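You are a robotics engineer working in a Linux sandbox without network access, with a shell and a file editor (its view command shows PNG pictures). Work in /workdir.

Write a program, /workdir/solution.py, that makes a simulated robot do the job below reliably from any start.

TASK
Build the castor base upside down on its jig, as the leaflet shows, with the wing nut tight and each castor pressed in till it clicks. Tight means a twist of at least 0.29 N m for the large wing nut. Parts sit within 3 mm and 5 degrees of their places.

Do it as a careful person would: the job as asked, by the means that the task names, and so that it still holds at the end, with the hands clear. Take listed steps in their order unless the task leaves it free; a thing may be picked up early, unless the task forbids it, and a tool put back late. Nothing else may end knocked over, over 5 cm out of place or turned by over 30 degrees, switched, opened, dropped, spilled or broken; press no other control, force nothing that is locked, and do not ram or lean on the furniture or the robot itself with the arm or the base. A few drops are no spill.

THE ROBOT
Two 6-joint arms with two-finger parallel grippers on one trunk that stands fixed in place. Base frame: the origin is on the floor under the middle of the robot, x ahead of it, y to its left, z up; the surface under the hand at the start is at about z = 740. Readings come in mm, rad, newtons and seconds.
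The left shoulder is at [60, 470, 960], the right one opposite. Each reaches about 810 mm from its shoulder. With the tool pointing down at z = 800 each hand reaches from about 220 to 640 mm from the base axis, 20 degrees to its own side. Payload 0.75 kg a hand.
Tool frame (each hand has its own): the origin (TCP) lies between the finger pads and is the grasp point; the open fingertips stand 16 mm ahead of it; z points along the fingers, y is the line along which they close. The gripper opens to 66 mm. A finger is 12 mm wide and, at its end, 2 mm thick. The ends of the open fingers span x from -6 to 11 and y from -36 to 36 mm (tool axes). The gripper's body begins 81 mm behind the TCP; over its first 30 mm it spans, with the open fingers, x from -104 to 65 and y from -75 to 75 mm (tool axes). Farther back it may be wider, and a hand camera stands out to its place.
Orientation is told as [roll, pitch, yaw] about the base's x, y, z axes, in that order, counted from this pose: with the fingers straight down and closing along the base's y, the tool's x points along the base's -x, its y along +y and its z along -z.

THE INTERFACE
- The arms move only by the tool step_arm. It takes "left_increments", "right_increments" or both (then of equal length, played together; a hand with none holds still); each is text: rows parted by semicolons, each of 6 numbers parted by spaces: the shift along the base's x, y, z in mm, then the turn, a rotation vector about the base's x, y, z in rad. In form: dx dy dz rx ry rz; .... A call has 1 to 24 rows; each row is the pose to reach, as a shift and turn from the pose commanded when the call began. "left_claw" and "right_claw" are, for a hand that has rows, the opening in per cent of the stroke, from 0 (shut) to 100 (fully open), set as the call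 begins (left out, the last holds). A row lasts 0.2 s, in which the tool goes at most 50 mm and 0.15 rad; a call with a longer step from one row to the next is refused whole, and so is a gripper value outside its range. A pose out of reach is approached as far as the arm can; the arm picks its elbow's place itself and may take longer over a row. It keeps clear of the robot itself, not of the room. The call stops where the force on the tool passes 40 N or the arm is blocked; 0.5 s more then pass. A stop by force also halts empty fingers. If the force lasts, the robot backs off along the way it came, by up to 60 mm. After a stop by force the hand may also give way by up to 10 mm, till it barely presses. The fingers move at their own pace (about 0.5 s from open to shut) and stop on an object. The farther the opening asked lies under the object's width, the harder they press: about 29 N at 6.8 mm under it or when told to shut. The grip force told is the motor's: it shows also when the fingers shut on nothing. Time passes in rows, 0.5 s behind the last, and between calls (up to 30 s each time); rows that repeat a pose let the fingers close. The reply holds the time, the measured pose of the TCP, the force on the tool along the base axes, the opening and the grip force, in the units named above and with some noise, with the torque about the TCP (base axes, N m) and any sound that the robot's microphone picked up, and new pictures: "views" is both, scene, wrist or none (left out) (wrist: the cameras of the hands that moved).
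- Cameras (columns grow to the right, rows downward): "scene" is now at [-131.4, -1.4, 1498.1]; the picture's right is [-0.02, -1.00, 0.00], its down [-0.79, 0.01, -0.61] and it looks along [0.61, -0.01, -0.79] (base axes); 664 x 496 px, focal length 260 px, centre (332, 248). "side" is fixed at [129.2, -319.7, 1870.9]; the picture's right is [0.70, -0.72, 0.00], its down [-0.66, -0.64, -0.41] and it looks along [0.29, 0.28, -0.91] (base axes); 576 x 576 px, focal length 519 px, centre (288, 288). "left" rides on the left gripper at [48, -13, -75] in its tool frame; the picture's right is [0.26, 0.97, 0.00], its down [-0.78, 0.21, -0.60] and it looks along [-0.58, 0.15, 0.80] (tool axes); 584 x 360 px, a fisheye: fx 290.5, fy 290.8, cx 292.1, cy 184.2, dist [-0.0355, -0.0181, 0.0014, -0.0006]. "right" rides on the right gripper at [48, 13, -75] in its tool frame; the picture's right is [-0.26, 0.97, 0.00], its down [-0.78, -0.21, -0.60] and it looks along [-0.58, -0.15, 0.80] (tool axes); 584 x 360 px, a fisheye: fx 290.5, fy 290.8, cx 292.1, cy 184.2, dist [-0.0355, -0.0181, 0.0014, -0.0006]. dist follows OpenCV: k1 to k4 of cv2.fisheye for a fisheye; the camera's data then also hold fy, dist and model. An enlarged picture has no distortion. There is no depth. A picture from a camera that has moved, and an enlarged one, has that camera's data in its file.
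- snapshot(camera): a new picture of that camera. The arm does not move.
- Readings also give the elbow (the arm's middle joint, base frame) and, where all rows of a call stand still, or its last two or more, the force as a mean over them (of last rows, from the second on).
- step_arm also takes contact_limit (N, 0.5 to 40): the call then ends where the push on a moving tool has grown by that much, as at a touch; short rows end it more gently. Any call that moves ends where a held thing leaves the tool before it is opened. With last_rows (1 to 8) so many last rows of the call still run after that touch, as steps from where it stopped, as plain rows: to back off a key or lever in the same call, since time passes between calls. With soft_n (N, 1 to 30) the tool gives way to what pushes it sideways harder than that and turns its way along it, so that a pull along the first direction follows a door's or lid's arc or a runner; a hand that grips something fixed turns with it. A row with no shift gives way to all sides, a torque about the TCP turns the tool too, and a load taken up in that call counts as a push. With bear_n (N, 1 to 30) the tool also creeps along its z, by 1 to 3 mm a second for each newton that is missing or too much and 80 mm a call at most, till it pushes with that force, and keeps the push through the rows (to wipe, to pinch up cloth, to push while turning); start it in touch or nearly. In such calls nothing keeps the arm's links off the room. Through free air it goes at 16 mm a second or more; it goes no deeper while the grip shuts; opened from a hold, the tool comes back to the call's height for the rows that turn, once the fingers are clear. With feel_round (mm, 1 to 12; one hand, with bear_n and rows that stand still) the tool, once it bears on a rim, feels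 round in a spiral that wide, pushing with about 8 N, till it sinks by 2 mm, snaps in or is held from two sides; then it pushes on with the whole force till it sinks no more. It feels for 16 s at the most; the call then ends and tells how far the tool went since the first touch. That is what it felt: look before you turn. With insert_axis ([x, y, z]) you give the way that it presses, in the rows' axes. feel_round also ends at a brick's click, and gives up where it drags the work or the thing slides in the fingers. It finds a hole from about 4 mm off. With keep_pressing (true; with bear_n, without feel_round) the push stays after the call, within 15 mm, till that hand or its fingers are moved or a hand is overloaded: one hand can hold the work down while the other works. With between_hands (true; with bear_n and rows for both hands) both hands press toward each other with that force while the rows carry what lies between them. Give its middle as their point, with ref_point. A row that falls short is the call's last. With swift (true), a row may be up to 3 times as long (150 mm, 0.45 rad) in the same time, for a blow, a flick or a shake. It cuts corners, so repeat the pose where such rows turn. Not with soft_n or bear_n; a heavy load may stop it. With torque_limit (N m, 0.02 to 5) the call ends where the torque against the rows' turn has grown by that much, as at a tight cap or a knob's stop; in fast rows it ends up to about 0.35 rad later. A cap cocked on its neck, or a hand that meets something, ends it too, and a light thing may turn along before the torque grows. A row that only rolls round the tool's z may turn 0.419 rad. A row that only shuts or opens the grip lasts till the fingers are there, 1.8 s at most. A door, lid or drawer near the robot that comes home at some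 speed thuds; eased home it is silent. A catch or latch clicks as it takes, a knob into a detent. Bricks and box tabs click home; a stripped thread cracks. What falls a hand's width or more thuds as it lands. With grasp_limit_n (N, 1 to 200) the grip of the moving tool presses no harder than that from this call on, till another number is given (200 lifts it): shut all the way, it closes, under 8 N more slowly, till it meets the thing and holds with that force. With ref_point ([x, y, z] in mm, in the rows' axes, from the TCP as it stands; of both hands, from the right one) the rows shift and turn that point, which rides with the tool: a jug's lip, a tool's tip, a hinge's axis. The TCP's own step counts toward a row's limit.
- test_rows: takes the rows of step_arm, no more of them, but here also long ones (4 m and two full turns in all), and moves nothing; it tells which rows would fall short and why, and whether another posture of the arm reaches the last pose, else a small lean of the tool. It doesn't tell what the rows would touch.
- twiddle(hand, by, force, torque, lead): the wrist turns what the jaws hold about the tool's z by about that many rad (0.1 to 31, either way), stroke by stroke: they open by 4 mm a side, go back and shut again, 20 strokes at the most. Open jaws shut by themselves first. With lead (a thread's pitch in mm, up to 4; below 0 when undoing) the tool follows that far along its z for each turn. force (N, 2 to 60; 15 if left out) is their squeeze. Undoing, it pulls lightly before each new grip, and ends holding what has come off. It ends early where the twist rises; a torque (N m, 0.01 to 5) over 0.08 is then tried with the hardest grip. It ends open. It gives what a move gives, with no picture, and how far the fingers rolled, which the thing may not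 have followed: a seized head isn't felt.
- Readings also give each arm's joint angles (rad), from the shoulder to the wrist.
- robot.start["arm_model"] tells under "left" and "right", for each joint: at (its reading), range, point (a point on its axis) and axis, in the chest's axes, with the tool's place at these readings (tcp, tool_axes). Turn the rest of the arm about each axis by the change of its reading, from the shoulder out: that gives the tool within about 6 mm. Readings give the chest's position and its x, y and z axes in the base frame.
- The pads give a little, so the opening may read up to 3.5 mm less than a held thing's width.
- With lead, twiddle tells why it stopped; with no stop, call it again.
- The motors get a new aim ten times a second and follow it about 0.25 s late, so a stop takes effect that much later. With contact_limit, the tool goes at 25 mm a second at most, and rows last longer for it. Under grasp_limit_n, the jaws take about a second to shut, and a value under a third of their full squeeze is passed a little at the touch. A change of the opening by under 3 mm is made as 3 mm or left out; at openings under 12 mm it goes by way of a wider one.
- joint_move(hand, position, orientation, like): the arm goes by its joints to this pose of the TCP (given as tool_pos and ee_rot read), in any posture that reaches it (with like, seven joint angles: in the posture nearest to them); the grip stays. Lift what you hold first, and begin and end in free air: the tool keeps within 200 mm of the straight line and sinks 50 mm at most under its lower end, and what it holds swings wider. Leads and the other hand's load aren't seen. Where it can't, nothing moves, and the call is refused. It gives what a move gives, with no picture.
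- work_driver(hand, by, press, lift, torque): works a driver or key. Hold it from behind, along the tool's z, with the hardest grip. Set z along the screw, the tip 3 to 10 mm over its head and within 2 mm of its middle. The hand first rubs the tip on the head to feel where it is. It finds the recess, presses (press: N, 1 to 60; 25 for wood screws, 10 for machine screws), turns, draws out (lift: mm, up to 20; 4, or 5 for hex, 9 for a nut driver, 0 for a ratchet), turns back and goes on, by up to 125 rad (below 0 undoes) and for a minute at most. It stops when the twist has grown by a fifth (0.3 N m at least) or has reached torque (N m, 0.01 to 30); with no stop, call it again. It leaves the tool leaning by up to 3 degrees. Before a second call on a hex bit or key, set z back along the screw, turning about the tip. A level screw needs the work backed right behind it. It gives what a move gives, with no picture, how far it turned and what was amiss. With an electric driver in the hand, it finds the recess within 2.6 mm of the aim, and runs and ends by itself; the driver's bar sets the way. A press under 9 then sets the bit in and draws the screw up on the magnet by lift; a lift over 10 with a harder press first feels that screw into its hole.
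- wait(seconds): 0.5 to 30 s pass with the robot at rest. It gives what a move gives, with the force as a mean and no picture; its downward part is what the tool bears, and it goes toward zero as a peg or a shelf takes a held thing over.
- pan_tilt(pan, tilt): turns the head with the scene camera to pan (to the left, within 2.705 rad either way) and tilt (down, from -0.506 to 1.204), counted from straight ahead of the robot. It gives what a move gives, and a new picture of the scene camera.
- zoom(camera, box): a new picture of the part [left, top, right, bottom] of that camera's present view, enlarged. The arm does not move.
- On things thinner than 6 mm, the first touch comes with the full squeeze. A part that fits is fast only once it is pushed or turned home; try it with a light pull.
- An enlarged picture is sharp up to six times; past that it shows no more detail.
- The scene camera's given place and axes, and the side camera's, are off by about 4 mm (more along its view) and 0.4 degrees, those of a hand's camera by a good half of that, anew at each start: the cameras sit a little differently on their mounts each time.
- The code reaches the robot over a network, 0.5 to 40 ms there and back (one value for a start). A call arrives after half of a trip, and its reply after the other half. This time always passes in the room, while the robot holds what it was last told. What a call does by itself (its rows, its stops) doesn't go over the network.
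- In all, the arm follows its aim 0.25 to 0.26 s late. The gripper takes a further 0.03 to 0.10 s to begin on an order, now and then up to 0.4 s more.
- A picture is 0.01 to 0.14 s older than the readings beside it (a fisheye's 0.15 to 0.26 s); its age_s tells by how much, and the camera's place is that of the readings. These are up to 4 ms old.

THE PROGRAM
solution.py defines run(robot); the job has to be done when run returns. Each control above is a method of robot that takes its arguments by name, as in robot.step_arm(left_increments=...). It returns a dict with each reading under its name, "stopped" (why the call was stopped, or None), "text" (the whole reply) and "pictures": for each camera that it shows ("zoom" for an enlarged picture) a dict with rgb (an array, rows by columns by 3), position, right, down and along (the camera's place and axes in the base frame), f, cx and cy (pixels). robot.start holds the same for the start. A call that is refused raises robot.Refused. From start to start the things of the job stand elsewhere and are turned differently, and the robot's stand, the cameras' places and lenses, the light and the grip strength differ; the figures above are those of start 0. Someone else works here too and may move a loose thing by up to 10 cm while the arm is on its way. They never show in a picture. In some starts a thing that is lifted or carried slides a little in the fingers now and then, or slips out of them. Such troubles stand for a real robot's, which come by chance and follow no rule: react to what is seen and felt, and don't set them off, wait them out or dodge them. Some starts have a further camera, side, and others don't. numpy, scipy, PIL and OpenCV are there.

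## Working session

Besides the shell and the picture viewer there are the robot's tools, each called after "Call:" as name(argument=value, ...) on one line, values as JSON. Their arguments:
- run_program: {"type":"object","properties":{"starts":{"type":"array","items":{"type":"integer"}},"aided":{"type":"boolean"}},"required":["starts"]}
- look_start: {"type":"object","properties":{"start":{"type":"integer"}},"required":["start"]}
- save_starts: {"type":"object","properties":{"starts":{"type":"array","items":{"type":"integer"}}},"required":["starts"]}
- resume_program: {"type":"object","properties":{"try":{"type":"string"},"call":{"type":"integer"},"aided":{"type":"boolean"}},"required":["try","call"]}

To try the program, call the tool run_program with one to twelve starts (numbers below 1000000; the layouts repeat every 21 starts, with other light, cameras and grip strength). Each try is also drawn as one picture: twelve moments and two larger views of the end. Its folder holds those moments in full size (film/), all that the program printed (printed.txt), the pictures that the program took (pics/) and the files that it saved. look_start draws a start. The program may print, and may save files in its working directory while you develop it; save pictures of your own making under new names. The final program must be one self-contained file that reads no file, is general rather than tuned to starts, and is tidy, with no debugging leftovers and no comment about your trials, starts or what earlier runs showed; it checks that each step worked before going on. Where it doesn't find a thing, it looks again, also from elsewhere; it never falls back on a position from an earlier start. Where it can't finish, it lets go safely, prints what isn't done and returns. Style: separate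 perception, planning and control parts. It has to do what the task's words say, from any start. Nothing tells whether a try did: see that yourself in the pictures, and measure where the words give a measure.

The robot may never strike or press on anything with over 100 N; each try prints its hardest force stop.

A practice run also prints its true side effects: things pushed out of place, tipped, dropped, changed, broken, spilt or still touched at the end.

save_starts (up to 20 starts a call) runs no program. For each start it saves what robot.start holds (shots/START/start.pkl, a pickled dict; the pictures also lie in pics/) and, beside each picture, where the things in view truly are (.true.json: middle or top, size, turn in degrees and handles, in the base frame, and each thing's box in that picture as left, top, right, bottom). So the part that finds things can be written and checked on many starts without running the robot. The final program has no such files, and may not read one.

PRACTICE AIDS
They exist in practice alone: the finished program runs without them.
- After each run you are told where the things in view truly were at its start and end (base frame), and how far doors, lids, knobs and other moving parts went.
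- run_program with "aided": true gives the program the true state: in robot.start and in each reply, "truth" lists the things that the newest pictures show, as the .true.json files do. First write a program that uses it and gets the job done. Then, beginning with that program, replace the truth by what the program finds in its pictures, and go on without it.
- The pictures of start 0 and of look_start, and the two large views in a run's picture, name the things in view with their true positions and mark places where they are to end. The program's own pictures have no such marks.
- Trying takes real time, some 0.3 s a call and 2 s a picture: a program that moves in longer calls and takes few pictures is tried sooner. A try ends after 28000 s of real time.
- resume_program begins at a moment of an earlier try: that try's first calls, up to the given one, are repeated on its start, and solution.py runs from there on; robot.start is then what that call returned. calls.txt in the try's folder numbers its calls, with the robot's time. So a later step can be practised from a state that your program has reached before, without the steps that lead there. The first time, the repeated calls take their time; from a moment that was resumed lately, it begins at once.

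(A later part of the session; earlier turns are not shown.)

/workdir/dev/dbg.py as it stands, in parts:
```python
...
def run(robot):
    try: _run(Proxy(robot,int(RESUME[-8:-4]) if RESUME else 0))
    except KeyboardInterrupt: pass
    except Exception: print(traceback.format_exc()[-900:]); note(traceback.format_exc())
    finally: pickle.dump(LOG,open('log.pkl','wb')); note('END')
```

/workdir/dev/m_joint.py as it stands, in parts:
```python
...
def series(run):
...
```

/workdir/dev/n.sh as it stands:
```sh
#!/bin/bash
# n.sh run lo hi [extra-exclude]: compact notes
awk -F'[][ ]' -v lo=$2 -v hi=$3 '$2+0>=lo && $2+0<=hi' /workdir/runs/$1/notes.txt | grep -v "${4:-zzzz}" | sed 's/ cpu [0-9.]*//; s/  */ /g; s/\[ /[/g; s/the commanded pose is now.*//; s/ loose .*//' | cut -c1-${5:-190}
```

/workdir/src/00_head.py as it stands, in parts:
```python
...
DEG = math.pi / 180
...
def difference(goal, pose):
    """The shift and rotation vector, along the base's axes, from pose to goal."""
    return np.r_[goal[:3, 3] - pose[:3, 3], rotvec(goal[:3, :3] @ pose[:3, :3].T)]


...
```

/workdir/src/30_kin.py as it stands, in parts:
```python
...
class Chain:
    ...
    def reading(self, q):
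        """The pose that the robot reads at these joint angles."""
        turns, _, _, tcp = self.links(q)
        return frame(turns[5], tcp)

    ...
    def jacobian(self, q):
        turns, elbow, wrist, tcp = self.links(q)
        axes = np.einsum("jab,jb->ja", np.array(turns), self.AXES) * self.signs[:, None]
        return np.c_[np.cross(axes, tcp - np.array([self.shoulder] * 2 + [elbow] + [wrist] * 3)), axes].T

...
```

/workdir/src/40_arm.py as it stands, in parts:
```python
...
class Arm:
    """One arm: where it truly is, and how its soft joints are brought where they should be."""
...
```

View /workdir/viz/a.png

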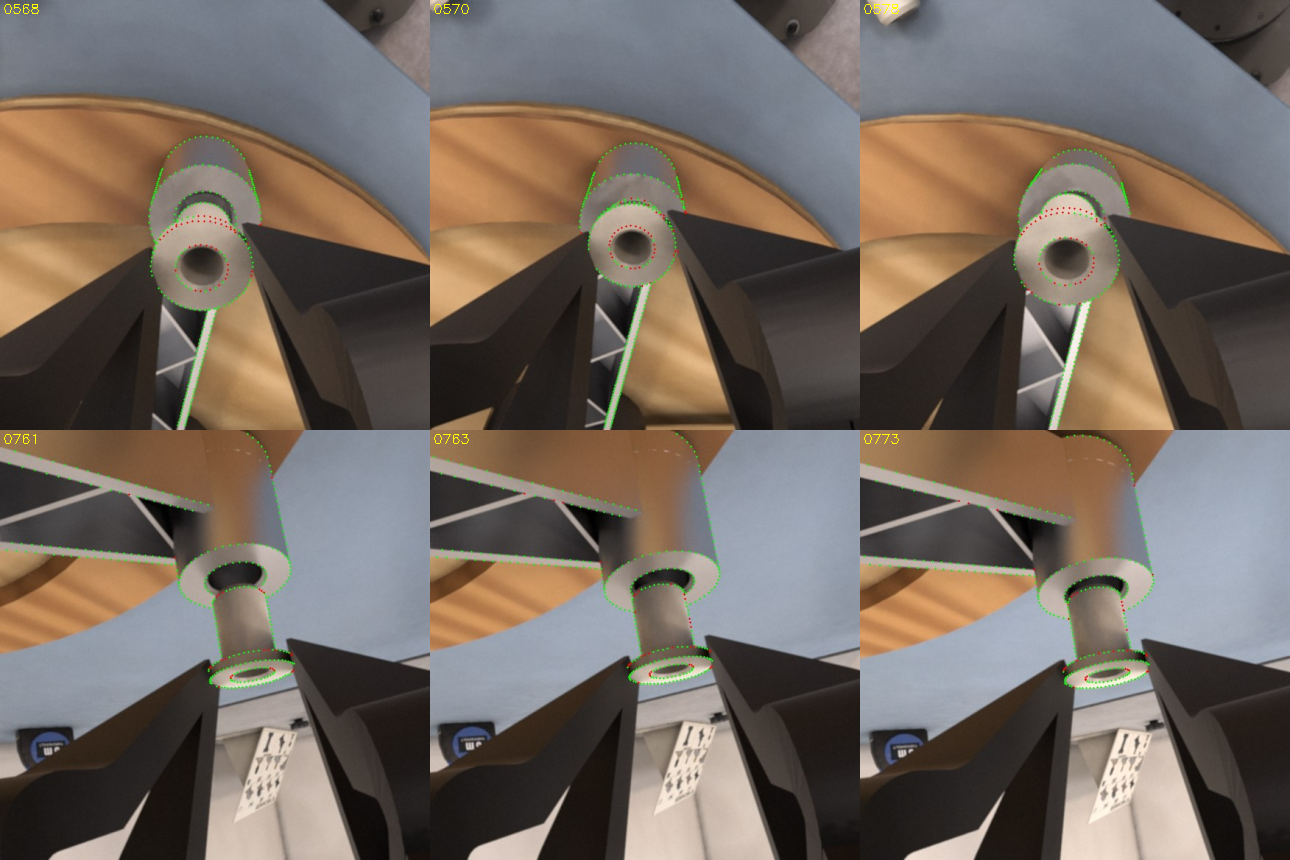

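```bash
cd /workdir/dev; export OMP_NUM_THREADS=1; python3 m_joint.py 029_start21 755 790 | cut -c1-150; python3 - <<'E'
from m_joint import *
for run in('029_start21','029_start28','029_start37'):
  S=series(run)
  for side in('left','right'):
    R=[s for s in S if s['a']==side and s['rows'] is not None and s['where'][-3]=='travel']
    print(run,side,[(s['n'],*np.round((s['a1']-s['q1'])[[1,2]]/DEG,1).tolist(),round(s['q1'][2],1)) for s in R if s['q1'][2]<1.2][::5])
E
```

```text
755 trace da [ 0.27  0.97  0.25 -1.91 -0.59  0.95] dq [-0.06  0.91  0.92 -0.82 -1.11 -0.28] e [ 0.45 -0.76  1.35  0.54 -2.02 -0.05]
756 settl da [ 0.10 -0.52  0.65  1.04 -0.62 -0.56] dq [ 0.10  0.12  0.16  0.19 -0.27 -0.04] e [ 0.45 -1.40  1.85  1.39 -2.38 -0.56]
757 settl da [-0.08 -0.14 -0.38  0.34  0.92 -0.27] dq [-0.02 -0.02  0.42  1.41 -0.01 -1.35] e [ 0.39 -1.52  1.04  0.32 -1.45  0.53]
758 settl da [-0.04 -0.08 -0.48 -0.43 -0.26  0.53] dq [ 0.02 -0.03 -0.18 -0.50  0.37  0.78] e [ 0.33 -1.57  0.73  0.39 -2.09  0.28]
759 settl da [-0.01 -0.05  0.25  0.08 -0.50 -0.61] dq [-0.08  0.06 -0.32  0.13  0.03 -0.35] e [ 0.39 -1.68  1.30  0.34 -2.62  0.02]
760 enter da [ 0.00  0.00  0.00  0.00  0.00  0.00] dq [-0.02  0.02 -0.07 -0.03  0.06  0.03] e [ 0.41 -1.69  1.37  0.36 -2.67 -0.00]
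762 trace da [ 0.01  2.46 -1.15  0.66 -0.44 -0.48] dq [-0.07  1.43 -1.58  0.16 -0.47 -0.25] e [ 0.50 -0.66  1.80  0.86 -2.63 -0.23]
764 trace da [-0.16 -2.38 -1.13 -1.01  1.39  1.30] dq [ 0.07 -0.04 -0.78 -1.01  1.11  1.18] e [ 0.27 -3.01  1.44  0.86 -2.36 -0.11]
765 trace da [-0.01 -0.27  0.83 -0.83  1.66  1.13] dq [-0.06 -0.06  0.05 -0.81  1.51  1.11] e [ 0.33 -3.22  2.23  0.84 -2.20 -0.09]
766 settl da [-0.01  0.60 -1.67  0.05  0.63 -0.07] dq [ 0.01 -0.08 -0.68 -0.11  0.49  0.21] e [ 0.31 -2.53  1.24  1.01 -2.07 -0.37]
767 enter da [ 0.00  0.00  0.00  0.00  0.00  0.00] dq [ 0.02 -0.06 -0.12 -0.24  0.04  0.26] e [ 0.29 -2.47  1.37  1.25 -2.11 -0.63]
769 settl da [ 0.28 -1.46  3.16  0.73 -2.47 -1.14] dq [ 0.07 -0.84  2.44  1.05 -2.05 -1.49] e [ 0.50 -3.08  2.09  0.93 -2.53 -0.28]
770 enter da [ 0.00  0.00  0.00  0.00  0.00  0.00] dq [-0.02 -0.07  0.28  0.26 -0.06 -0.28] e [ 0.52 -3.01  1.81  0.67 -2.47  0.00]
772 trace da [ 0.08  2.84 -0.53  0.66 -1.26 -0.91] dq [-0.00  0.88 -0.79  0.46 -0.76 -0.80] e [ 0.60 -1.05  2.07  0.86 -2.98 -0.10]
774 trace da [-0.22 -2.60 -1.05 -0.75  1.68  0.85] dq [ 0.05 -0.42 -0.75 -1.18  1.30  1.51] e [ 0.33 -3.23  1.77  1.29 -2.60 -0.77]
775 trace da [ 0.18 -0.12  0.83 -0.87  0.01  1.15] dq [ 0.02 -0.33  0.58 -0.60 -0.01  0.94] e [ 0.49 -3.02  2.02  1.02 -2.58 -0.55]
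776 settl da [-0.07  0.37  0.54  0.96 -0.55 -1.23] dq [ 0.03 -0.23  0.97  1.28 -0.93 -1.82] e [ 0.39 -2.42  1.59  0.70 -2.19  0.04]
777 settl da [-0.02  0.07 -0.13 -0.64 -0.23  0.73] dq [ 0.01  0.08 -0.49 -1.24  0.23  1.23] e [ 0.36 -2.43  1.95  1.30 -2.65 -0.47]
778 settl da [-0.00  0.08  0.32  0.65 -0.12 -0.62] dq [ 0.01 -0.02  0.02  0.13 -0.16 -0.19] e [ 0.35 -2.34  2.25  1.82 -2.61 -0.90]
779 settl da [ 0.00  0.03  0.08  0.09  0.24  0.18] dq [ 0.00 -0.07  0.41  0.75 -0.03 -0.31] e [ 0.35 -2.24  1.93  1.15 -2.33 -0.40]
780 enter da [ 0.00  0.00  0.00  0.00  0.00  0.00] dq [ 0.03 -0.04  0.11 -0.10 -0.13  0.17] e [ 0.32 -2.19  1.82  1.26 -2.21 -0.57]
782 settl da [ 0.02 -0.04 -0.15 -0.69 -0.00  0.37] dq [-0.03  0.06 -0.17  0.04  0.30 -0.06] e [ 0.37 -2.30  1.84  0.53 -2.51 -0.15]
783 settl da [-0.00  0.01 -0.16 -0.20 -0.13  0.12] dq [ 0.03 -0.05  0.03 -0.25 -0.09  0.16] e [ 0.33 -2.24  1.65  0.58 -2.56 -0.19]
784 settl da [ 0.01 -0.02  0.61  0.16 -0.41 -0.65] dq [-0.03  0.00  0.19  0.35 -0.41 -0.85] e [ 0.37 -2.26  2.07  0.40 -2.57  0.01]
785 enter da [ 0.00  0.00  0.00  0.00  0.00  0.00] dq [-0.01 -0.03  0.05  0.03 -0.02 -0.03] e [ 0.38 -2.23  2.02  0.37 -2.55  0.04]
787 trace da [-0.05  2.42 -1.52  1.00 -0.45 -0.59] dq [-0.03  0.83 -0.38  0.78 -0.86 -0.58] e [ 0.36 -0.64  0.88  0.59 -2.13  0.03]
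789 trace da [ 0.00 -3.01  0.15 -0.59  0.79  0.75] dq [ 0.01 -0.67 -0.26 -1.17  1.12  1.26] e [ 0.35 -2.98  1.29  1.17 -2.46 -0.48]
790 trace da [ 0.24  1.83 -0.56 -0.71  1.27  0.96] dq [ 0.02  0.02 -0.55  0.06  1.16  0.29] e [ 0.56 -1.17  1.28  0.40 -2.35  0.20]
029_start21 left [(18, 0.2, -2.0, np.float64(1.1)), (108, -0.5, -1.1, np.float64(1.1)), (294, -2.7, 0.7, np.float64(0.8)), (314, -0.6, -0.1, np.float64(0.8))]
029_start21 right [(29, -0.4, -1.0, np.float64(0.9)), (63, -0.3, -0.1, np.float64(1.2)), (353, 0.1, -1.6, np.float64(1.0)), (418, -0.5, -0.7, np.float64(0.8)), (753, -0.8, 2.0, np.float64(0.8)), (969, -2.6, 1.6, np.float64(1.1))]
029_start28 left [(18, -0.5, -0.8, np.float64(0.5)), (133, -0.7, -0.6, np.float64(0.9)), (332, -2.4, 0.0, np.float64(1.1)), (395, -0.0, -1.9, np.float64(0.7)), (416, -2.0, -0.2, np.float64(1.1)), (570, -0.2, -1.2, np.float64(0.8)), (687, -0.0, -1.6, np.float64(0.8))]
029_start28 right [(36, -0.5, -0.8, np.float64(1.0)), (771, -0.3, -1.2, np.float64(1.1)), (837, -2.0, -0.3, np.float64(1.0)), (1048, -0.2, -0.8, np.float64(0.9)), (1108, -0.3, -0.5, np.float64(1.1)), (1187, -0.1, -0.7, np.float64(1.0)), (1236, -0.1, -1.5, np.float64(0.7)), (1269, -0.4, -0.9, np.float64(1.2)), (1357, -1.8, -1.2, np.float64(1.2)), (1393, -1.8, -1.3, np.float64(1.0)), (1429, -1.9, -1.3, np.float64(1.2)), (1464, -1.9, -1.0, np.float64(1.1)), (1499, -2.0, -1.0, np.float64(1.2)), (1534, -1.8, -1.4, np.float64(1.0)), (1576, -2.1, -0.6, np.float64(1.0)), (1611, -1.6, -1.6, np.float64(1.2)), (1646, -1.6, -1.9, np.float64(1.1)), (1681, -1.9, -1.2, np.float64(1.2))]
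029_start37 left [(18, 0.0, -1.7, np.float64(0.9)), (88, -0.2, -1.4, np.float64(1.0)), (290, -2.0, -0.7, np.float64(0.8)), (430, 0.0, -1.4, np.float64(1.0)), (1132, -2.1, -0.9, np.float64(1.1))]
029_start37 right [(33, -0.3, -0.9, np.float64(1.0)), (501, -0.4, -0.8, np.float64(1.1)), (556, -2.3, -0.5, np.float64(0.8)), (574, -2.0, -1.1, np.float64(1.1)), (795, 0.2, -1.6, np.float64(0.9)), (864, -0.3, -0.9, np.float64(0.9)), (909, -2.1, -0.5, np.float64(1.2)), (923, -0.4, -0.4, np.float64(1.2)), (987, -0.2, -1.1, np.float64(1.1)), (1031, -2.2, -0.3, np.float64(1.1)), (1091, -0.5, -0.7, np.float64(0.8)), (1137, 0.3, -2.6, np.float64(1.0)), (1160, -0.4, -0.5, np.float64(0.9)), (1189, -0.2, -1.6, np.float64(0.9))]
```

```bash
cd /workdir/dev; export OMP_NUM_THREADS=1; python3 - <<'E'
from m_joint import *
np.set_printoptions(precision=1,suppress=True,linewidth=220,formatter={'float':lambda x:'%4.1f'%x})
for run,lo,hi in(('029_start21',400,900),('029_start26',100,360)):
  S=series(run)
  for s in S:
    if s['a']=='right' and s['rows'] is not None and s['where'][-3] in('travel',) and lo<s['n']<hi:
        ch=s['ch']; way=np.sign(s['rows'][-1]-s['rows'][max(-len(s['rows']),-4)])
        q=s['a1']-ch.jacobian(s['q1'])[2]*Arm.GIVE-way*Arm.PLAY
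        print(s['n'],s['where'][-4][:6],'e',(s['a1']-s['q1'])/DEG,'cart',difference(ch.reading(s['q1']),ch.reading(q))*U,'minq2 %.2f'%s['rows'][:,2].min(),'minq4 %.2f'%s['rows'][:,4].min())
E
```

```text
409 look_f e [-0.0 -1.9 -0.7 -0.1  0.0  0.1] cart [-1.9 -0.4 -2.7 -0.1  0.1  0.0] minq2 0.76 minq4 0.97
411 look_f e [-0.3 -1.4  0.3  0.2 -0.0 -0.3] cart [-0.2  1.2 -0.7  0.1  0.1 -0.0] minq2 1.13 minq4 0.93
413 reach e [ 0.0 -0.0  0.2  0.8 -0.4 -0.4] cart [-2.9 -0.5 -1.8 -0.3  0.9 -0.0] minq2 2.36 minq4 0.82
418 sight e [-0.1 -0.5 -0.7  0.1  0.0  0.1] cart [-1.0 -0.9 -4.3 -0.2  0.1  0.3] minq2 0.75 minq4 0.85
448 look_f e [ 0.3 -2.6 -0.1 -0.3 -0.1  0.3] cart [ 1.3 -0.8 -6.1 -0.2  0.2 -0.1] minq2 0.63 minq4 1.05
450 look_f e [-0.1 -2.2  0.0  0.3 -0.1  0.1] cart [-1.9 -1.8 -4.5 -0.4  0.8 -0.2] minq2 0.97 minq4 1.06
452 reach e [ 0.1 -0.5 -0.6  0.1 -0.2 -0.1] cart [ 1.3 -1.0 -1.5  0.1  0.0 -0.2] minq2 1.34 minq4 0.95
543 park e [ 0.1 -1.9  1.6 -0.5 -1.0  0.2] cart [ 1.2 -0.4  4.8  0.5  0.3  0.2] minq2 1.32 minq4 1.02
556 look_f e [ 0.4 -0.3  1.3 -0.5 -1.8  1.4] cart [ 1.6  0.1  2.8 -0.1  0.7  1.2] minq2 1.76 minq4 0.96
558 reach e [ 0.6 -0.2  1.3 -0.7 -2.3  1.6] cart [ 0.9 -1.9  2.8 -0.3  1.2  0.6] minq2 1.81 minq4 0.85
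564 sight e [ 0.3  0.1  0.2 -0.5 -1.1  1.5] cart [ 0.2 -2.4  2.6 -0.0  0.8  1.0] minq2 1.34 minq4 0.90
657 put_do e [ 0.5 -0.2  1.2 -0.5 -1.7  0.9] cart [ 2.6 -2.6  3.1 -0.0  0.8  0.4] minq2 1.45 minq4 1.08
659 put_do e [ 0.3 -1.9  1.4  0.1 -2.1  0.4] cart [ 2.0 -0.8  2.7 -0.7  0.6  0.8] minq2 1.67 minq4 0.84
665 look_f e [ 0.1 -1.8  0.5  0.3 -1.6  0.4] cart [ 1.7 -1.5  3.6 -0.5  0.7  0.4] minq2 1.80 minq4 0.84
667 park e [ 0.1 -1.9  1.2 -0.1 -1.3  1.1] cart [ 2.2 -0.5  7.6  0.4  0.0  0.7] minq2 1.78 minq4 0.99
680 look_f e [ 0.4  0.3  0.3 -0.7 -1.1  1.3] cart [-1.1 -1.3  2.8  0.1  0.6  0.5] minq2 1.79 minq4 0.94
682 reach e [ 0.6 -0.0  0.2 -0.9 -1.7  1.8] cart [ 2.8 -1.8  3.8  0.2  0.7  1.0] minq2 1.79 minq4 0.85
691 sight e [ 0.1 -0.3  0.8 -0.7 -1.1  1.2] cart [-0.3  0.6  2.3  0.2  0.8  0.9] minq2 1.35 minq4 0.93
701 look_f e [ 0.4 -2.3  0.7 -0.9 -1.2  1.1] cart [ 2.4  0.2  3.3  0.1  1.0  0.2] minq2 1.23 minq4 1.27
703 look_f e [ 0.4 -2.3  1.4 -0.2 -2.2  0.7] cart [ 1.8 -4.1  1.2 -0.5  1.0  0.4] minq2 1.27 minq4 1.09
705 reach e [ 0.1 -0.2  0.2 -0.2 -1.9  1.0] cart [-1.3 -0.9  8.5 -0.1  0.7  0.8] minq2 1.44 minq4 1.01
713 sight e [ 0.4 -1.2  2.0 -0.0 -2.3  1.0] cart [ 2.5 -3.2  0.2 -0.4  1.1  0.2] minq2 1.13 minq4 1.07
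723 look_f e [ 0.1 -3.2  2.2  0.0 -2.4  0.3] cart [ 3.4  0.1  2.6 -0.4  1.0  0.3] minq2 1.16 minq4 1.22
725 look_f e [-0.2 -1.2  1.0  0.7 -0.6 -0.2] cart [ 1.1 -0.6  4.1  0.1  0.2  0.7] minq2 1.21 minq4 1.34
727 reach e [ 0.1 -1.0  1.1  1.1 -1.2 -0.3] cart [ 2.1 -1.4  4.5 -0.1  0.1  0.9] minq2 1.91 minq4 1.37
735 put_do e [ 0.0 -0.5  0.8 -0.4 -1.7  1.0] cart [ 1.9 -0.4  2.0  0.6  0.9  0.4] minq2 1.66 minq4 1.37
736 put_do e [ 0.1 -0.3  0.4 -0.5 -1.4  1.2] cart [-0.0  1.0  6.7  1.0  0.6  0.6] minq2 1.65 minq4 1.37
742 look_f e [ 0.4 -0.5  1.1  0.0 -1.7  0.7] cart [ 1.8 -1.6  4.6  0.5  1.1 -0.0] minq2 1.50 minq4 1.37
744 look_f e [ 0.4 -2.4  1.9 -0.3 -2.1  0.8] cart [ 1.2 -1.9 -1.2  0.8  1.9  0.1] minq2 1.53 minq4 1.51
746 reach e [ 0.2 -2.0  1.7 -0.3 -2.3  1.3] cart [ 0.3 -0.3  0.3  1.1  2.0  0.6] minq2 1.68 minq4 1.38
752 sight e [ 0.1 -0.8  2.0  1.4 -2.6 -1.0] cart [ 1.9  4.8 14.3  0.5 -0.6  0.8] minq2 0.80 minq4 0.56
753 sight e [ 0.1 -0.8  2.0  1.6 -2.5 -1.3] cart [ 2.6  3.4 19.9  0.5 -0.6  0.6] minq2 0.82 minq4 0.56
814 put_do e [ 0.3 -0.8  1.9 -0.6 -1.7  0.9] cart [ 1.7 -1.5  2.6  0.4  1.1  0.2] minq2 0.84 minq4 0.62
815 put_do e [ 0.2 -0.4  1.6 -0.4 -1.7  0.9] cart [ 0.6 -1.0  3.9  0.6  1.3  0.1] minq2 1.54 minq4 1.28
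823 look_f e [ 0.4 -0.5  0.8 -0.3 -1.3  0.8] cart [ 1.2 -0.2  2.8  1.0  1.0  0.3] minq2 1.51 minq4 1.35
825 park e [ 0.1 -2.3  2.1 -0.4 -1.3  0.9] cart [ 2.9  0.4  5.9  0.8  0.3  0.5] minq2 1.56 minq4 1.53
838 turn_h e [ 0.5  0.0  0.4 -0.6 -1.0  1.5] cart [ 4.2  2.8  8.6  0.9 -0.0  0.7] minq2 1.06 minq4 1.19
844 look_f e [-0.0 -3.7  2.8  0.3 -2.6  0.1] cart [ 1.8 -1.7  1.2 -1.0  0.7  0.3] minq2 0.73 minq4 1.40
846 look_f e [ 1.0 -1.5  0.9 -0.7 -1.9  2.5] cart [ 2.4 -2.4  3.7  0.0  0.8  0.8] minq2 0.84 minq4 0.75
848 reach e [ 0.7  0.2  0.2 -0.9 -1.9  2.1] cart [ 2.7 -0.7  4.8 -0.0  0.5  0.8] minq2 1.88 minq4 0.67
856 sight e [ 0.5 -0.3  0.5 -0.5 -1.6  1.7] cart [ 0.6 -4.2 -0.2 -0.5  1.0  0.4] minq2 1.68 minq4 0.68
869 look_f e [ 0.4 -1.5  1.1 -0.7 -1.5  1.8] cart [ 2.0 -1.2  4.9 -0.3  0.4  0.8] minq2 1.81 minq4 0.66
871 look_f e [ 0.1 -0.5  0.7 -0.6 -1.0  0.7] cart [ 1.5  0.1  2.3  0.6  0.8 -0.1] minq2 1.51 minq4 0.81
873 reach e [-0.2 -2.2  1.7 -0.3 -2.1  0.6] cart [ 0.6  2.0 -0.9  0.7  1.9  0.5] minq2 1.67 minq4 1.39
878 sight e [ 0.1 -1.1  2.1  1.8 -2.1 -1.2] cart [ 1.4  3.1  8.0  0.1 -0.7  1.2] minq2 0.88 minq4 1.06
879 sight e [ 0.1 -1.1  2.1  1.8 -2.1 -1.1] cart [ 2.0  1.4 13.3  0.1 -0.7  1.2] minq2 0.90 minq4 1.06
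107 turn_h e [-0.3 -0.3  0.1 -0.2 -0.1 -0.1] cart [ 0.2  7.3  4.6  1.0 -0.6  0.1] minq2 1.31 minq4 0.85
112 look_f e [ 0.2 -2.7  0.4  0.3  0.1 -0.3] cart [ 0.4 -2.8 -6.2 -0.2  0.7 -0.3] minq2 0.80 minq4 1.26
114 park e [-0.2 -1.3  0.4 -0.2 -0.1  0.2] cart [-0.2  0.6  1.8  0.0 -0.0  0.1] minq2 0.90 minq4 1.35
177 turn_h e [ 0.3 -0.5  0.4 -0.6 -0.7  1.0] cart [ 3.6  4.1  4.0  0.6 -0.3  0.3] minq2 1.46 minq4 0.74
183 look_f e [ 0.1 -3.7  2.1  0.4 -0.9 -0.3] cart [ 2.4 -1.7 -7.1 -0.4  0.8 -0.0] minq2 0.84 minq4 1.23
185 park e [ 0.1 -1.8  0.3 -0.5  0.4  0.6] cart [ 1.6 -0.6 -1.4  0.3  0.1  0.2] minq2 0.95 minq4 1.31
352 look_f e [ 0.0 -1.2  0.4  2.8 -0.8 -2.6] cart [ 2.4  1.6 -1.2 -0.2  0.2  0.2] minq2 1.26 minq4 0.28
354 reach e [ 0.1 -1.9  1.3  1.6 -1.1 -1.4] cart [ 2.5  1.6 -2.6 -0.1  0.3  0.3] minq2 0.86 minq4 0.35
```

```bash
cd /workdir; dev/n.sh 029_start28 56 760 "find_\|refine\|seated_slot" 200 | awk '/look miss/{split($0,a,/[][]/); split(a[4],m," "); if(m[3]>41.6) next} {print}' | head -90
```

```text
[65 69s] overview turned 0.0 fitted 0 missing {}
[65 69s] MOVE right bush [582.8 -175.9 763.8] cost 4.1 staging
[72 85s] grasp 100 tilt 16 q [0.52 0.89 1.1 -0.02 0.9 -0.13] miss [-0.4 -0.8 0.7 -0. -0. 0.1] width 23.6 of 25.0 F [-1.3 0. 4.6]
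[77 93s] release [500. -600. 739.7] off [0.2 0.7 1.5 0.1 0.1 0. ] tilt 16 q [-0.34 0.77 1.38 0.13 1.25 -2.65] F [-1.8 -0.1 9.2]
[81 96s] MOVE left leg [389.1 217. 761.7] cost 0.6 
[90 112s] grasp 17 tilt 21 q [0.6 0.52 1.91 0.58 0.58 -1.42] miss [-1. -0.1 0.1 0.3 -0.1 0.2] width 33.8 of 34.6 F [-1. 0.9 -0.9]
[111 129s] look miss [-0.7 1. 29.4] rot [0.4 0.1 0.4] F [-1.4 2.9 -0.4] w 33.8 m 165
[112 131s] release [404.6 -10.9 762.2] off [0.1 -0.8 0.3 -0.1 -0.3 0.2] tilt 21 q [0.97 0.98 0.9 -0.16 0.93 0.43] F [-1.9 2.9 8.2]
[116 134s] FITTED leg 2
[116 134s] TURN 36
[124 149s] turned 40.5 -> 40.7
[124 149s] MOVE left leg [295. 349.6 761.8] cost 1.2 
[131 159s] grasp 17 tilt 22 q [0.36 0.25 2.46 0.86 0.5 -2.11] miss [-1.4 -0. 0.3 0.9 0.1 -0.5] width 33.8 of 34.6 F [0.1 -0.2 -0.4]
[143 170s] look miss [4.1 -3.6 40.6] rot [-1. -1.1 -0. ] F [-1.5 2.3 7.8] w 33.8 m 139
[153 178s] look miss [3.7 -3.6 40.7] rot [-1. -1.1 -0.2] F [-0.9 -1.4 7.1] w 33.8 m 139
[172 191s] look miss [4.4 -2.8 40.7] rot [-0.9 -0.8 0.7] F [-7.1 7.6 4.5] w 33.8 m 139
[181 197s] look miss [3.2 -2.7 40.6] rot [-0.9 -0.8 -0.2] F [-1.5 2.8 5.2] w 33.8 m 141
[197 208s] look miss [1.2 -2.8 40.6] rot [-1. -0.7 -0.1] F [-6.1 7.8 3.9] w 33.8 m 142
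[198 210s] TROUBLE Trouble the leg does not go into its seat ['fit_one', 'carry_out', '_', 'carry_out', 'seat', 'enter']
[206 222s] release [360. 254. 740.] off [0.4 -0.7 0.9 0.1 -0.1 0.1] tilt 21 q [0.67 0.5 1.95 -0.28 1. 2.63] F [-2.2 0.2 12.9]
[223 229s] overview turned 40.6 fitted 1 missing {}
[223 229s] MOVE left leg [360.3 253.3 761.3] cost 0.3 
[231 242s] grasp 17 tilt 22 q [0.68 0.51 1.93 -0.28 1.02 2.63] miss [0.7 -0.6 0. -0.7 -0.7 -0.1] width 34.2 of 34.6 F [1.6 -1.7 -0.9]
[248 259s] look miss [2.2 -2.2 40.6] rot [-0.9 -0.7 -0.2] F [-6.9 8.1 7.3] w 34.2 m 140
[274 277s] look miss [0. 0.4 32.7] rot [-0.2 -0.2 -0.1] F [-6.2 7.6 -0.5] w 34.2 m 158
[275 279s] release [458.2 30.2 762.9] off [0.9 0.7 -0.3 -0.1 -0.1 -0.1] tilt 21 q [0.82 0.98 0.9 0.16 0.93 -0.44] F [-4. 5. 4.7]
[279 283s] FITTED leg 1
[279 283s] TURN 126
[289 304s] turned 132.7 -> 171.9
[289 304s] MOVE left leg [516. 274.9 761.8] cost 1.8 
[298 320s] grasp 39 tilt 21 q [0.3 0.72 1.52 0.48 0.86 -1.57] miss [1.3 0.6 0.3 0.2 -0.3 0.6] width 31.9 of 32.6 F [-2.3 0.4 1.2]
[328 342s] look miss [0.1 1. 29.9] rot [0.1 -0. -0.2] F [0.9 -0.3 1.3] w 31.9 m 164
[329 344s] release [485.7 37.9 763. ] off [1.1 0.4 -0.4 -0.1 -0.2 -0.1] tilt 19 q [0.74 0.98 0.9 0.24 1.02 -0.76] F [-1.9 2.6 6.5]
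[333 348s] FITTED leg 4
[333 348s] TURN -24
[341 363s] turned -26.6 -> 143.3
[341 363s] MOVE left leg [461.5 236.1 761.9] cost 0.4 
[347 375s] grasp 17 tilt 21 q [0.47 0.64 1.67 0.51 0.71 -1.42] miss [-0.4 -0.7 1.4 0.2 0.1 -0.2] width 33.8 of 34.6 F [0.7 -0.2 5. ]
[376 397s] look miss [-0.8 -0.7 30.6] rot [-0.2 -0.1 0.3] F [-7.5 10. 0.3] w 33.8 m 165
[377 399s] release [404.9 -12. 762.3] off [-0.5 -0.3 0.2 -0.1 -0.1 0.2] tilt 21 q [0.97 0.99 0.9 -0.17 0.94 0.45] F [-5.7 7.9 7.7]
[381 403s] FITTED leg 0
[381 403s] TURN 114
[390 422s] turned 96.3 -> -119.0
[390 422s] MOVE left leg [668.1 257.6 760.4] cost 7.4 staging
[400 441s] grasp 67 tilt 31 q [0.35 1.13 0.72 -0.45 0.92 -2.17] miss [-2.4 0.9 -1.6 -0.1 1.2 -0.8] width 33.8 of 33.9 F [-0.7 0.4 1.2]
[409 456s] release [550. 340. 740.] off [-0.2 -0.9 1.5 -0.4 -0.4 0.2] tilt 23 q [0.2 0.88 1.2 0.47 1.02 1.62] F [-4.5 2.1 4.3]
[413 460s] MOVE left leg [550.9 339.7 761.9] cost 0.6 
[420 468s] grasp 19 tilt 28 q [0.33 0.94 1.1 -0.32 1.5 2.52] miss [0.4 -0.8 -0.6 -0.3 -0.2 -0.3] width 33.8 of 34.6 F [0.8 0.4 0. ]
[448 494s] look miss [1.2 -0.9 40.4] rot [-0.8 -0.7 -0.6] F [-3.1 5.1 7.9] w 33.8 m 133
[476 513s] look miss [1.5 -0.7 40.5] rot [-0.9 -0.7 -0.6] F [-3.6 6.7 9.2] w 33.8 m 134
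[498 528s] look miss [1.2 -0.3 39.5] rot [-0.6 -0.6 -0.2] F [-7.5 10.4 5.4] w 33.8 m 136
[526 548s] look miss [2.9 -3.1 40.8] rot [-1. -1.1 -0.4] F [-0.5 0.8 1.4] w 33.8 m 131
[542 559s] look miss [1.9 -3.2 40.5] rot [-1. -0.1 -0.5] F [-8.2 7.4 4.7] w 33.8 m 131
[543 560s] TROUBLE Trouble the leg does not go into its seat ['fit_one', 'carry_out', '_', 'carry_out', 'seat', 'enter']
[551 571s] release [550. 340. 740.] off [1.7 -0.4 1.2 0.1 -0.2 0.2] tilt 26 q [0.21 0.93 1.1 0.25 1.52 -2.62] F [-7.5 2.3 4.1]
[569 581s] overview turned -121.6 fitted 4 missing {}
[569 581s] MOVE left leg [550.6 339.2 761.6] cost 0.7 
[576 596s] grasp 19 tilt 28 q [0.21 0.96 1.07 0.26 1.55 -2.62] miss [-0.2 -0.7 0.3 -0.2 0.1 -0.2] width 33.8 of 34.6 F [-2.5 0.9 3.4]
[594 612s] look miss [1.5 -0.6 40.8] rot [-0.5 -0.6 -0.4] F [-9.7 9.2 8.5] w 33.8 m 135
[622 631s] look miss [1.3 -0.3 39.5] rot [-0.7 -0.2 -0.5] F [-11.7 12.7 6.2] w 33.8 m 138
[648 649s] look miss [0.5 0.3 37.5] rot [-0.3 -0.5 -0.6] F [-9.8 9.5 3.1] w 33.8 m 142
[660 658s] look miss [2. -0.9 39.7] rot [-0.6 -0.6 -0.7] F [-10.3 10.9 3. ] w 33.8 m 137
[667 663s] look miss [0.4 -2.3 40.7] rot [-0.6 -0.3 0.4] F [-8. 7.6 2.9] w 33.8 m 134
[668 664s] TROUBLE Trouble the leg does not go into its seat ['fit_one', 'carry_out', '_', 'carry_out', 'seat', 'enter']
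[670 670s] STOP stopped in row 14 (left hand): the held thing left the tool; 
[670 670s] TROUBLE Stopped the left arm stopped: stopped in row 14 (left hand): the held thing left the tool; 
[685 677s] overview turned -121.7 fitted 4 missing {}
[685 677s] MOVE left leg [546.7 341.8 761.2] cost 1.0 
[691 690s] grasp 39 tilt 21 q [0.2 0.94 1.07 0.2 1.46 -2.63] miss [-0.2 -0.4 -0. 0.3 0.1 0.1] width 31.9 of 32.6 F [2.8 -0.3 7.5]
[747 731s] look miss [-0.2 1.1 41.5] rot [0.1 -0.1 0.5] F [3.7 -3.4 -3.1] w 31.9 m 167
[749 733s] look miss [0.3 0.6 26.5] rot [0. 0.5 -0.1] F [3.1 -0.7 0.4] w 31.9 m 145
[750 735s] release [496.2 38.5 761.7] off [0.8 0.9 1.2 -0.2 -0.1 -0.3] tilt 12 q [0.76 1.16 0.51 0.14 1.32 -0.75] F [-8.2 8.3 5.8]
[754 739s] FITTED leg 3
[754 739s] MOVE right castor [777.7 -420.4 759.7] cost 8.1 staging
```

```bash
cd /workdir/dev; export OMP_NUM_THREADS=1; cat > m_play.py <<'E'
from m_joint import *
np.set_printoptions(precision=2,suppress=True,linewidth=220,formatter={'float':lambda x:'%5.2f'%x})
for run in('026_start0','026_start2','029_start21','029_start26','029_start28','029_start37'):
  S=series(run)
  for side in('left','right'):
    R=[s for s in S if s['a']==side and s['rows'] is not None]
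    out=[]
    for j in range(6):
        # pairs of successive free calls, differenced: removes the drifting bias
        X=[];Y=[];last=None
        for s in R:
            free=s['where'][-3] in('travel','settle') or (s['where'][-3]=='trace' and 'align' in s['where'])
            rows=np.r_[[s['a0']],s['rows']][:,j]; d=rows[-1]-rows; 
            k=np.flatnonzero(abs(d)>1e-4)
            if not free or not len(k): continue
            way=np.sign(d[k[-1]]); i=k[-1]
            while i>0 and np.sign(rows[i]-rows[i-1])==way: i-=1
            run_=abs(d[i]) 
            moved=(s['q1']-s['q0'])[j]*way
            if not((i==0 and moved>.3*DEG) or run_>3*DEG): continue
            lev=s['ch'].jacobian(s['q1'])[2,j]/1000; e=(s['a1']-s['q1'])[j]/DEG
            x=np.array([way,way*abs(lev),lev])
            if last is not None and s['n']-last[2]<25: X.append(x-last[0]); Y.append(e-last[1])
            last=(x,e,s['n'])
        X,Y=np.array(X),np.array(Y)
        c=np.linalg.lstsq(X[:,[0,2]],Y,rcond=None)[0]; c3=np.linalg.lstsq(X,Y,rcond=None)[0]
        out.append((c[0],c[1],np.std(Y-X[:,[0,2]]@c)/1.41,c3[0],c3[1],len(Y)))
    o=np.array(out); print(run[4:],side[0],'play',o[:,0],'give',o[[1,2,3,4],1],'res',o[:,2],'load',o[[1,2],3],o[[1,2],4])
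E
python3 m_play.py
```

```text
start0 l play [ 0.06  0.88  0.43  0.27  0.18  0.16] give [ 1.63 30.94  3.96 -9.26] res [ 0.05  0.10  0.13  0.02  0.15  0.05] load [ 1.92 -43.98] [-1.77 131.18]
start0 r play [-0.01  1.01  0.33  0.13  0.40  0.12] give [ 2.56 12.38  1.49 -9.22] res [ 0.10  0.18  0.31  0.13  0.22  0.19] load [ 2.80 19.13] [-2.93 -56.17]
start2 l play [-0.00  0.82  0.27  0.09  0.13  0.13] give [ 2.70 -1.84  4.92  0.35] res [ 0.18  0.29  0.48  0.17  0.25  0.23] load [ 0.63  0.24] [ 0.36  0.12]
start2 r play [ 0.06  0.89  0.27  0.11  0.16  0.08] give [ 2.13  1.27  2.65  1.75] res [ 0.16  0.26  0.38  0.20  0.29  0.23] load [ 0.27  0.33] [ 1.15 -0.18]
start21 l play [ 0.02  0.88  0.43  0.09  0.14  0.14] give [ 3.79 -0.21  6.51 -0.73] res [ 0.13  0.22  0.39  0.14  0.26  0.21] load [ 0.44 -0.30] [ 0.86  2.33]
start21 r play [ 0.10  0.92  0.25  0.10  0.12  0.14] give [ 2.38 -0.83  5.54  2.53] res [ 0.17  0.34  0.47  0.31  0.32  0.33] load [ 0.63  0.41] [ 0.62 -0.56]
start26 l play [ 0.07  0.79  0.34  0.09  0.16  0.16] give [ 3.05 -0.77  5.37  2.71] res [ 0.17  0.23  0.42  0.10  0.24  0.19] load [ 0.38  0.61] [ 0.84 -0.92]
start26 r play [ 0.06  1.23  0.65  0.57  0.02  0.38] give [ 4.92 -9.80 -3.95  3.04] res [ 0.18  0.24  0.54  0.27  0.35  0.32] load [ 2.81  3.85] [-2.74 -9.72]
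start28 l play [ 0.07  0.88  0.35  0.09  0.10  0.11] give [ 3.53  0.76  4.64  1.76] res [ 0.13  0.26  0.35  0.14  0.25  0.18] load [ 0.47  0.59] [ 0.79 -0.80]
start28 r play [-0.00  0.81  0.45  0.15  0.23  0.09] give [ 2.73  1.38  2.32  1.02] res [ 0.14  0.21  0.29  0.20  0.24  0.19] load [ 0.16  0.45] [ 1.31  0.00]
start37 l play [ 0.07  0.88  0.47  0.10  0.20  0.15] give [ 1.27  3.99  0.43  0.11] res [ 0.16  0.21  0.50  0.16  0.29  0.21] load [ 0.53  0.61] [ 0.70 -0.47]
start37 r play [ 0.05  0.91  0.35  0.12  0.13  0.12] give [ 2.99 -0.27  2.21  1.07] res [ 0.17  0.24  0.38  0.20  0.24  0.23] load [ 0.34  0.30] [ 1.06  0.14]
```

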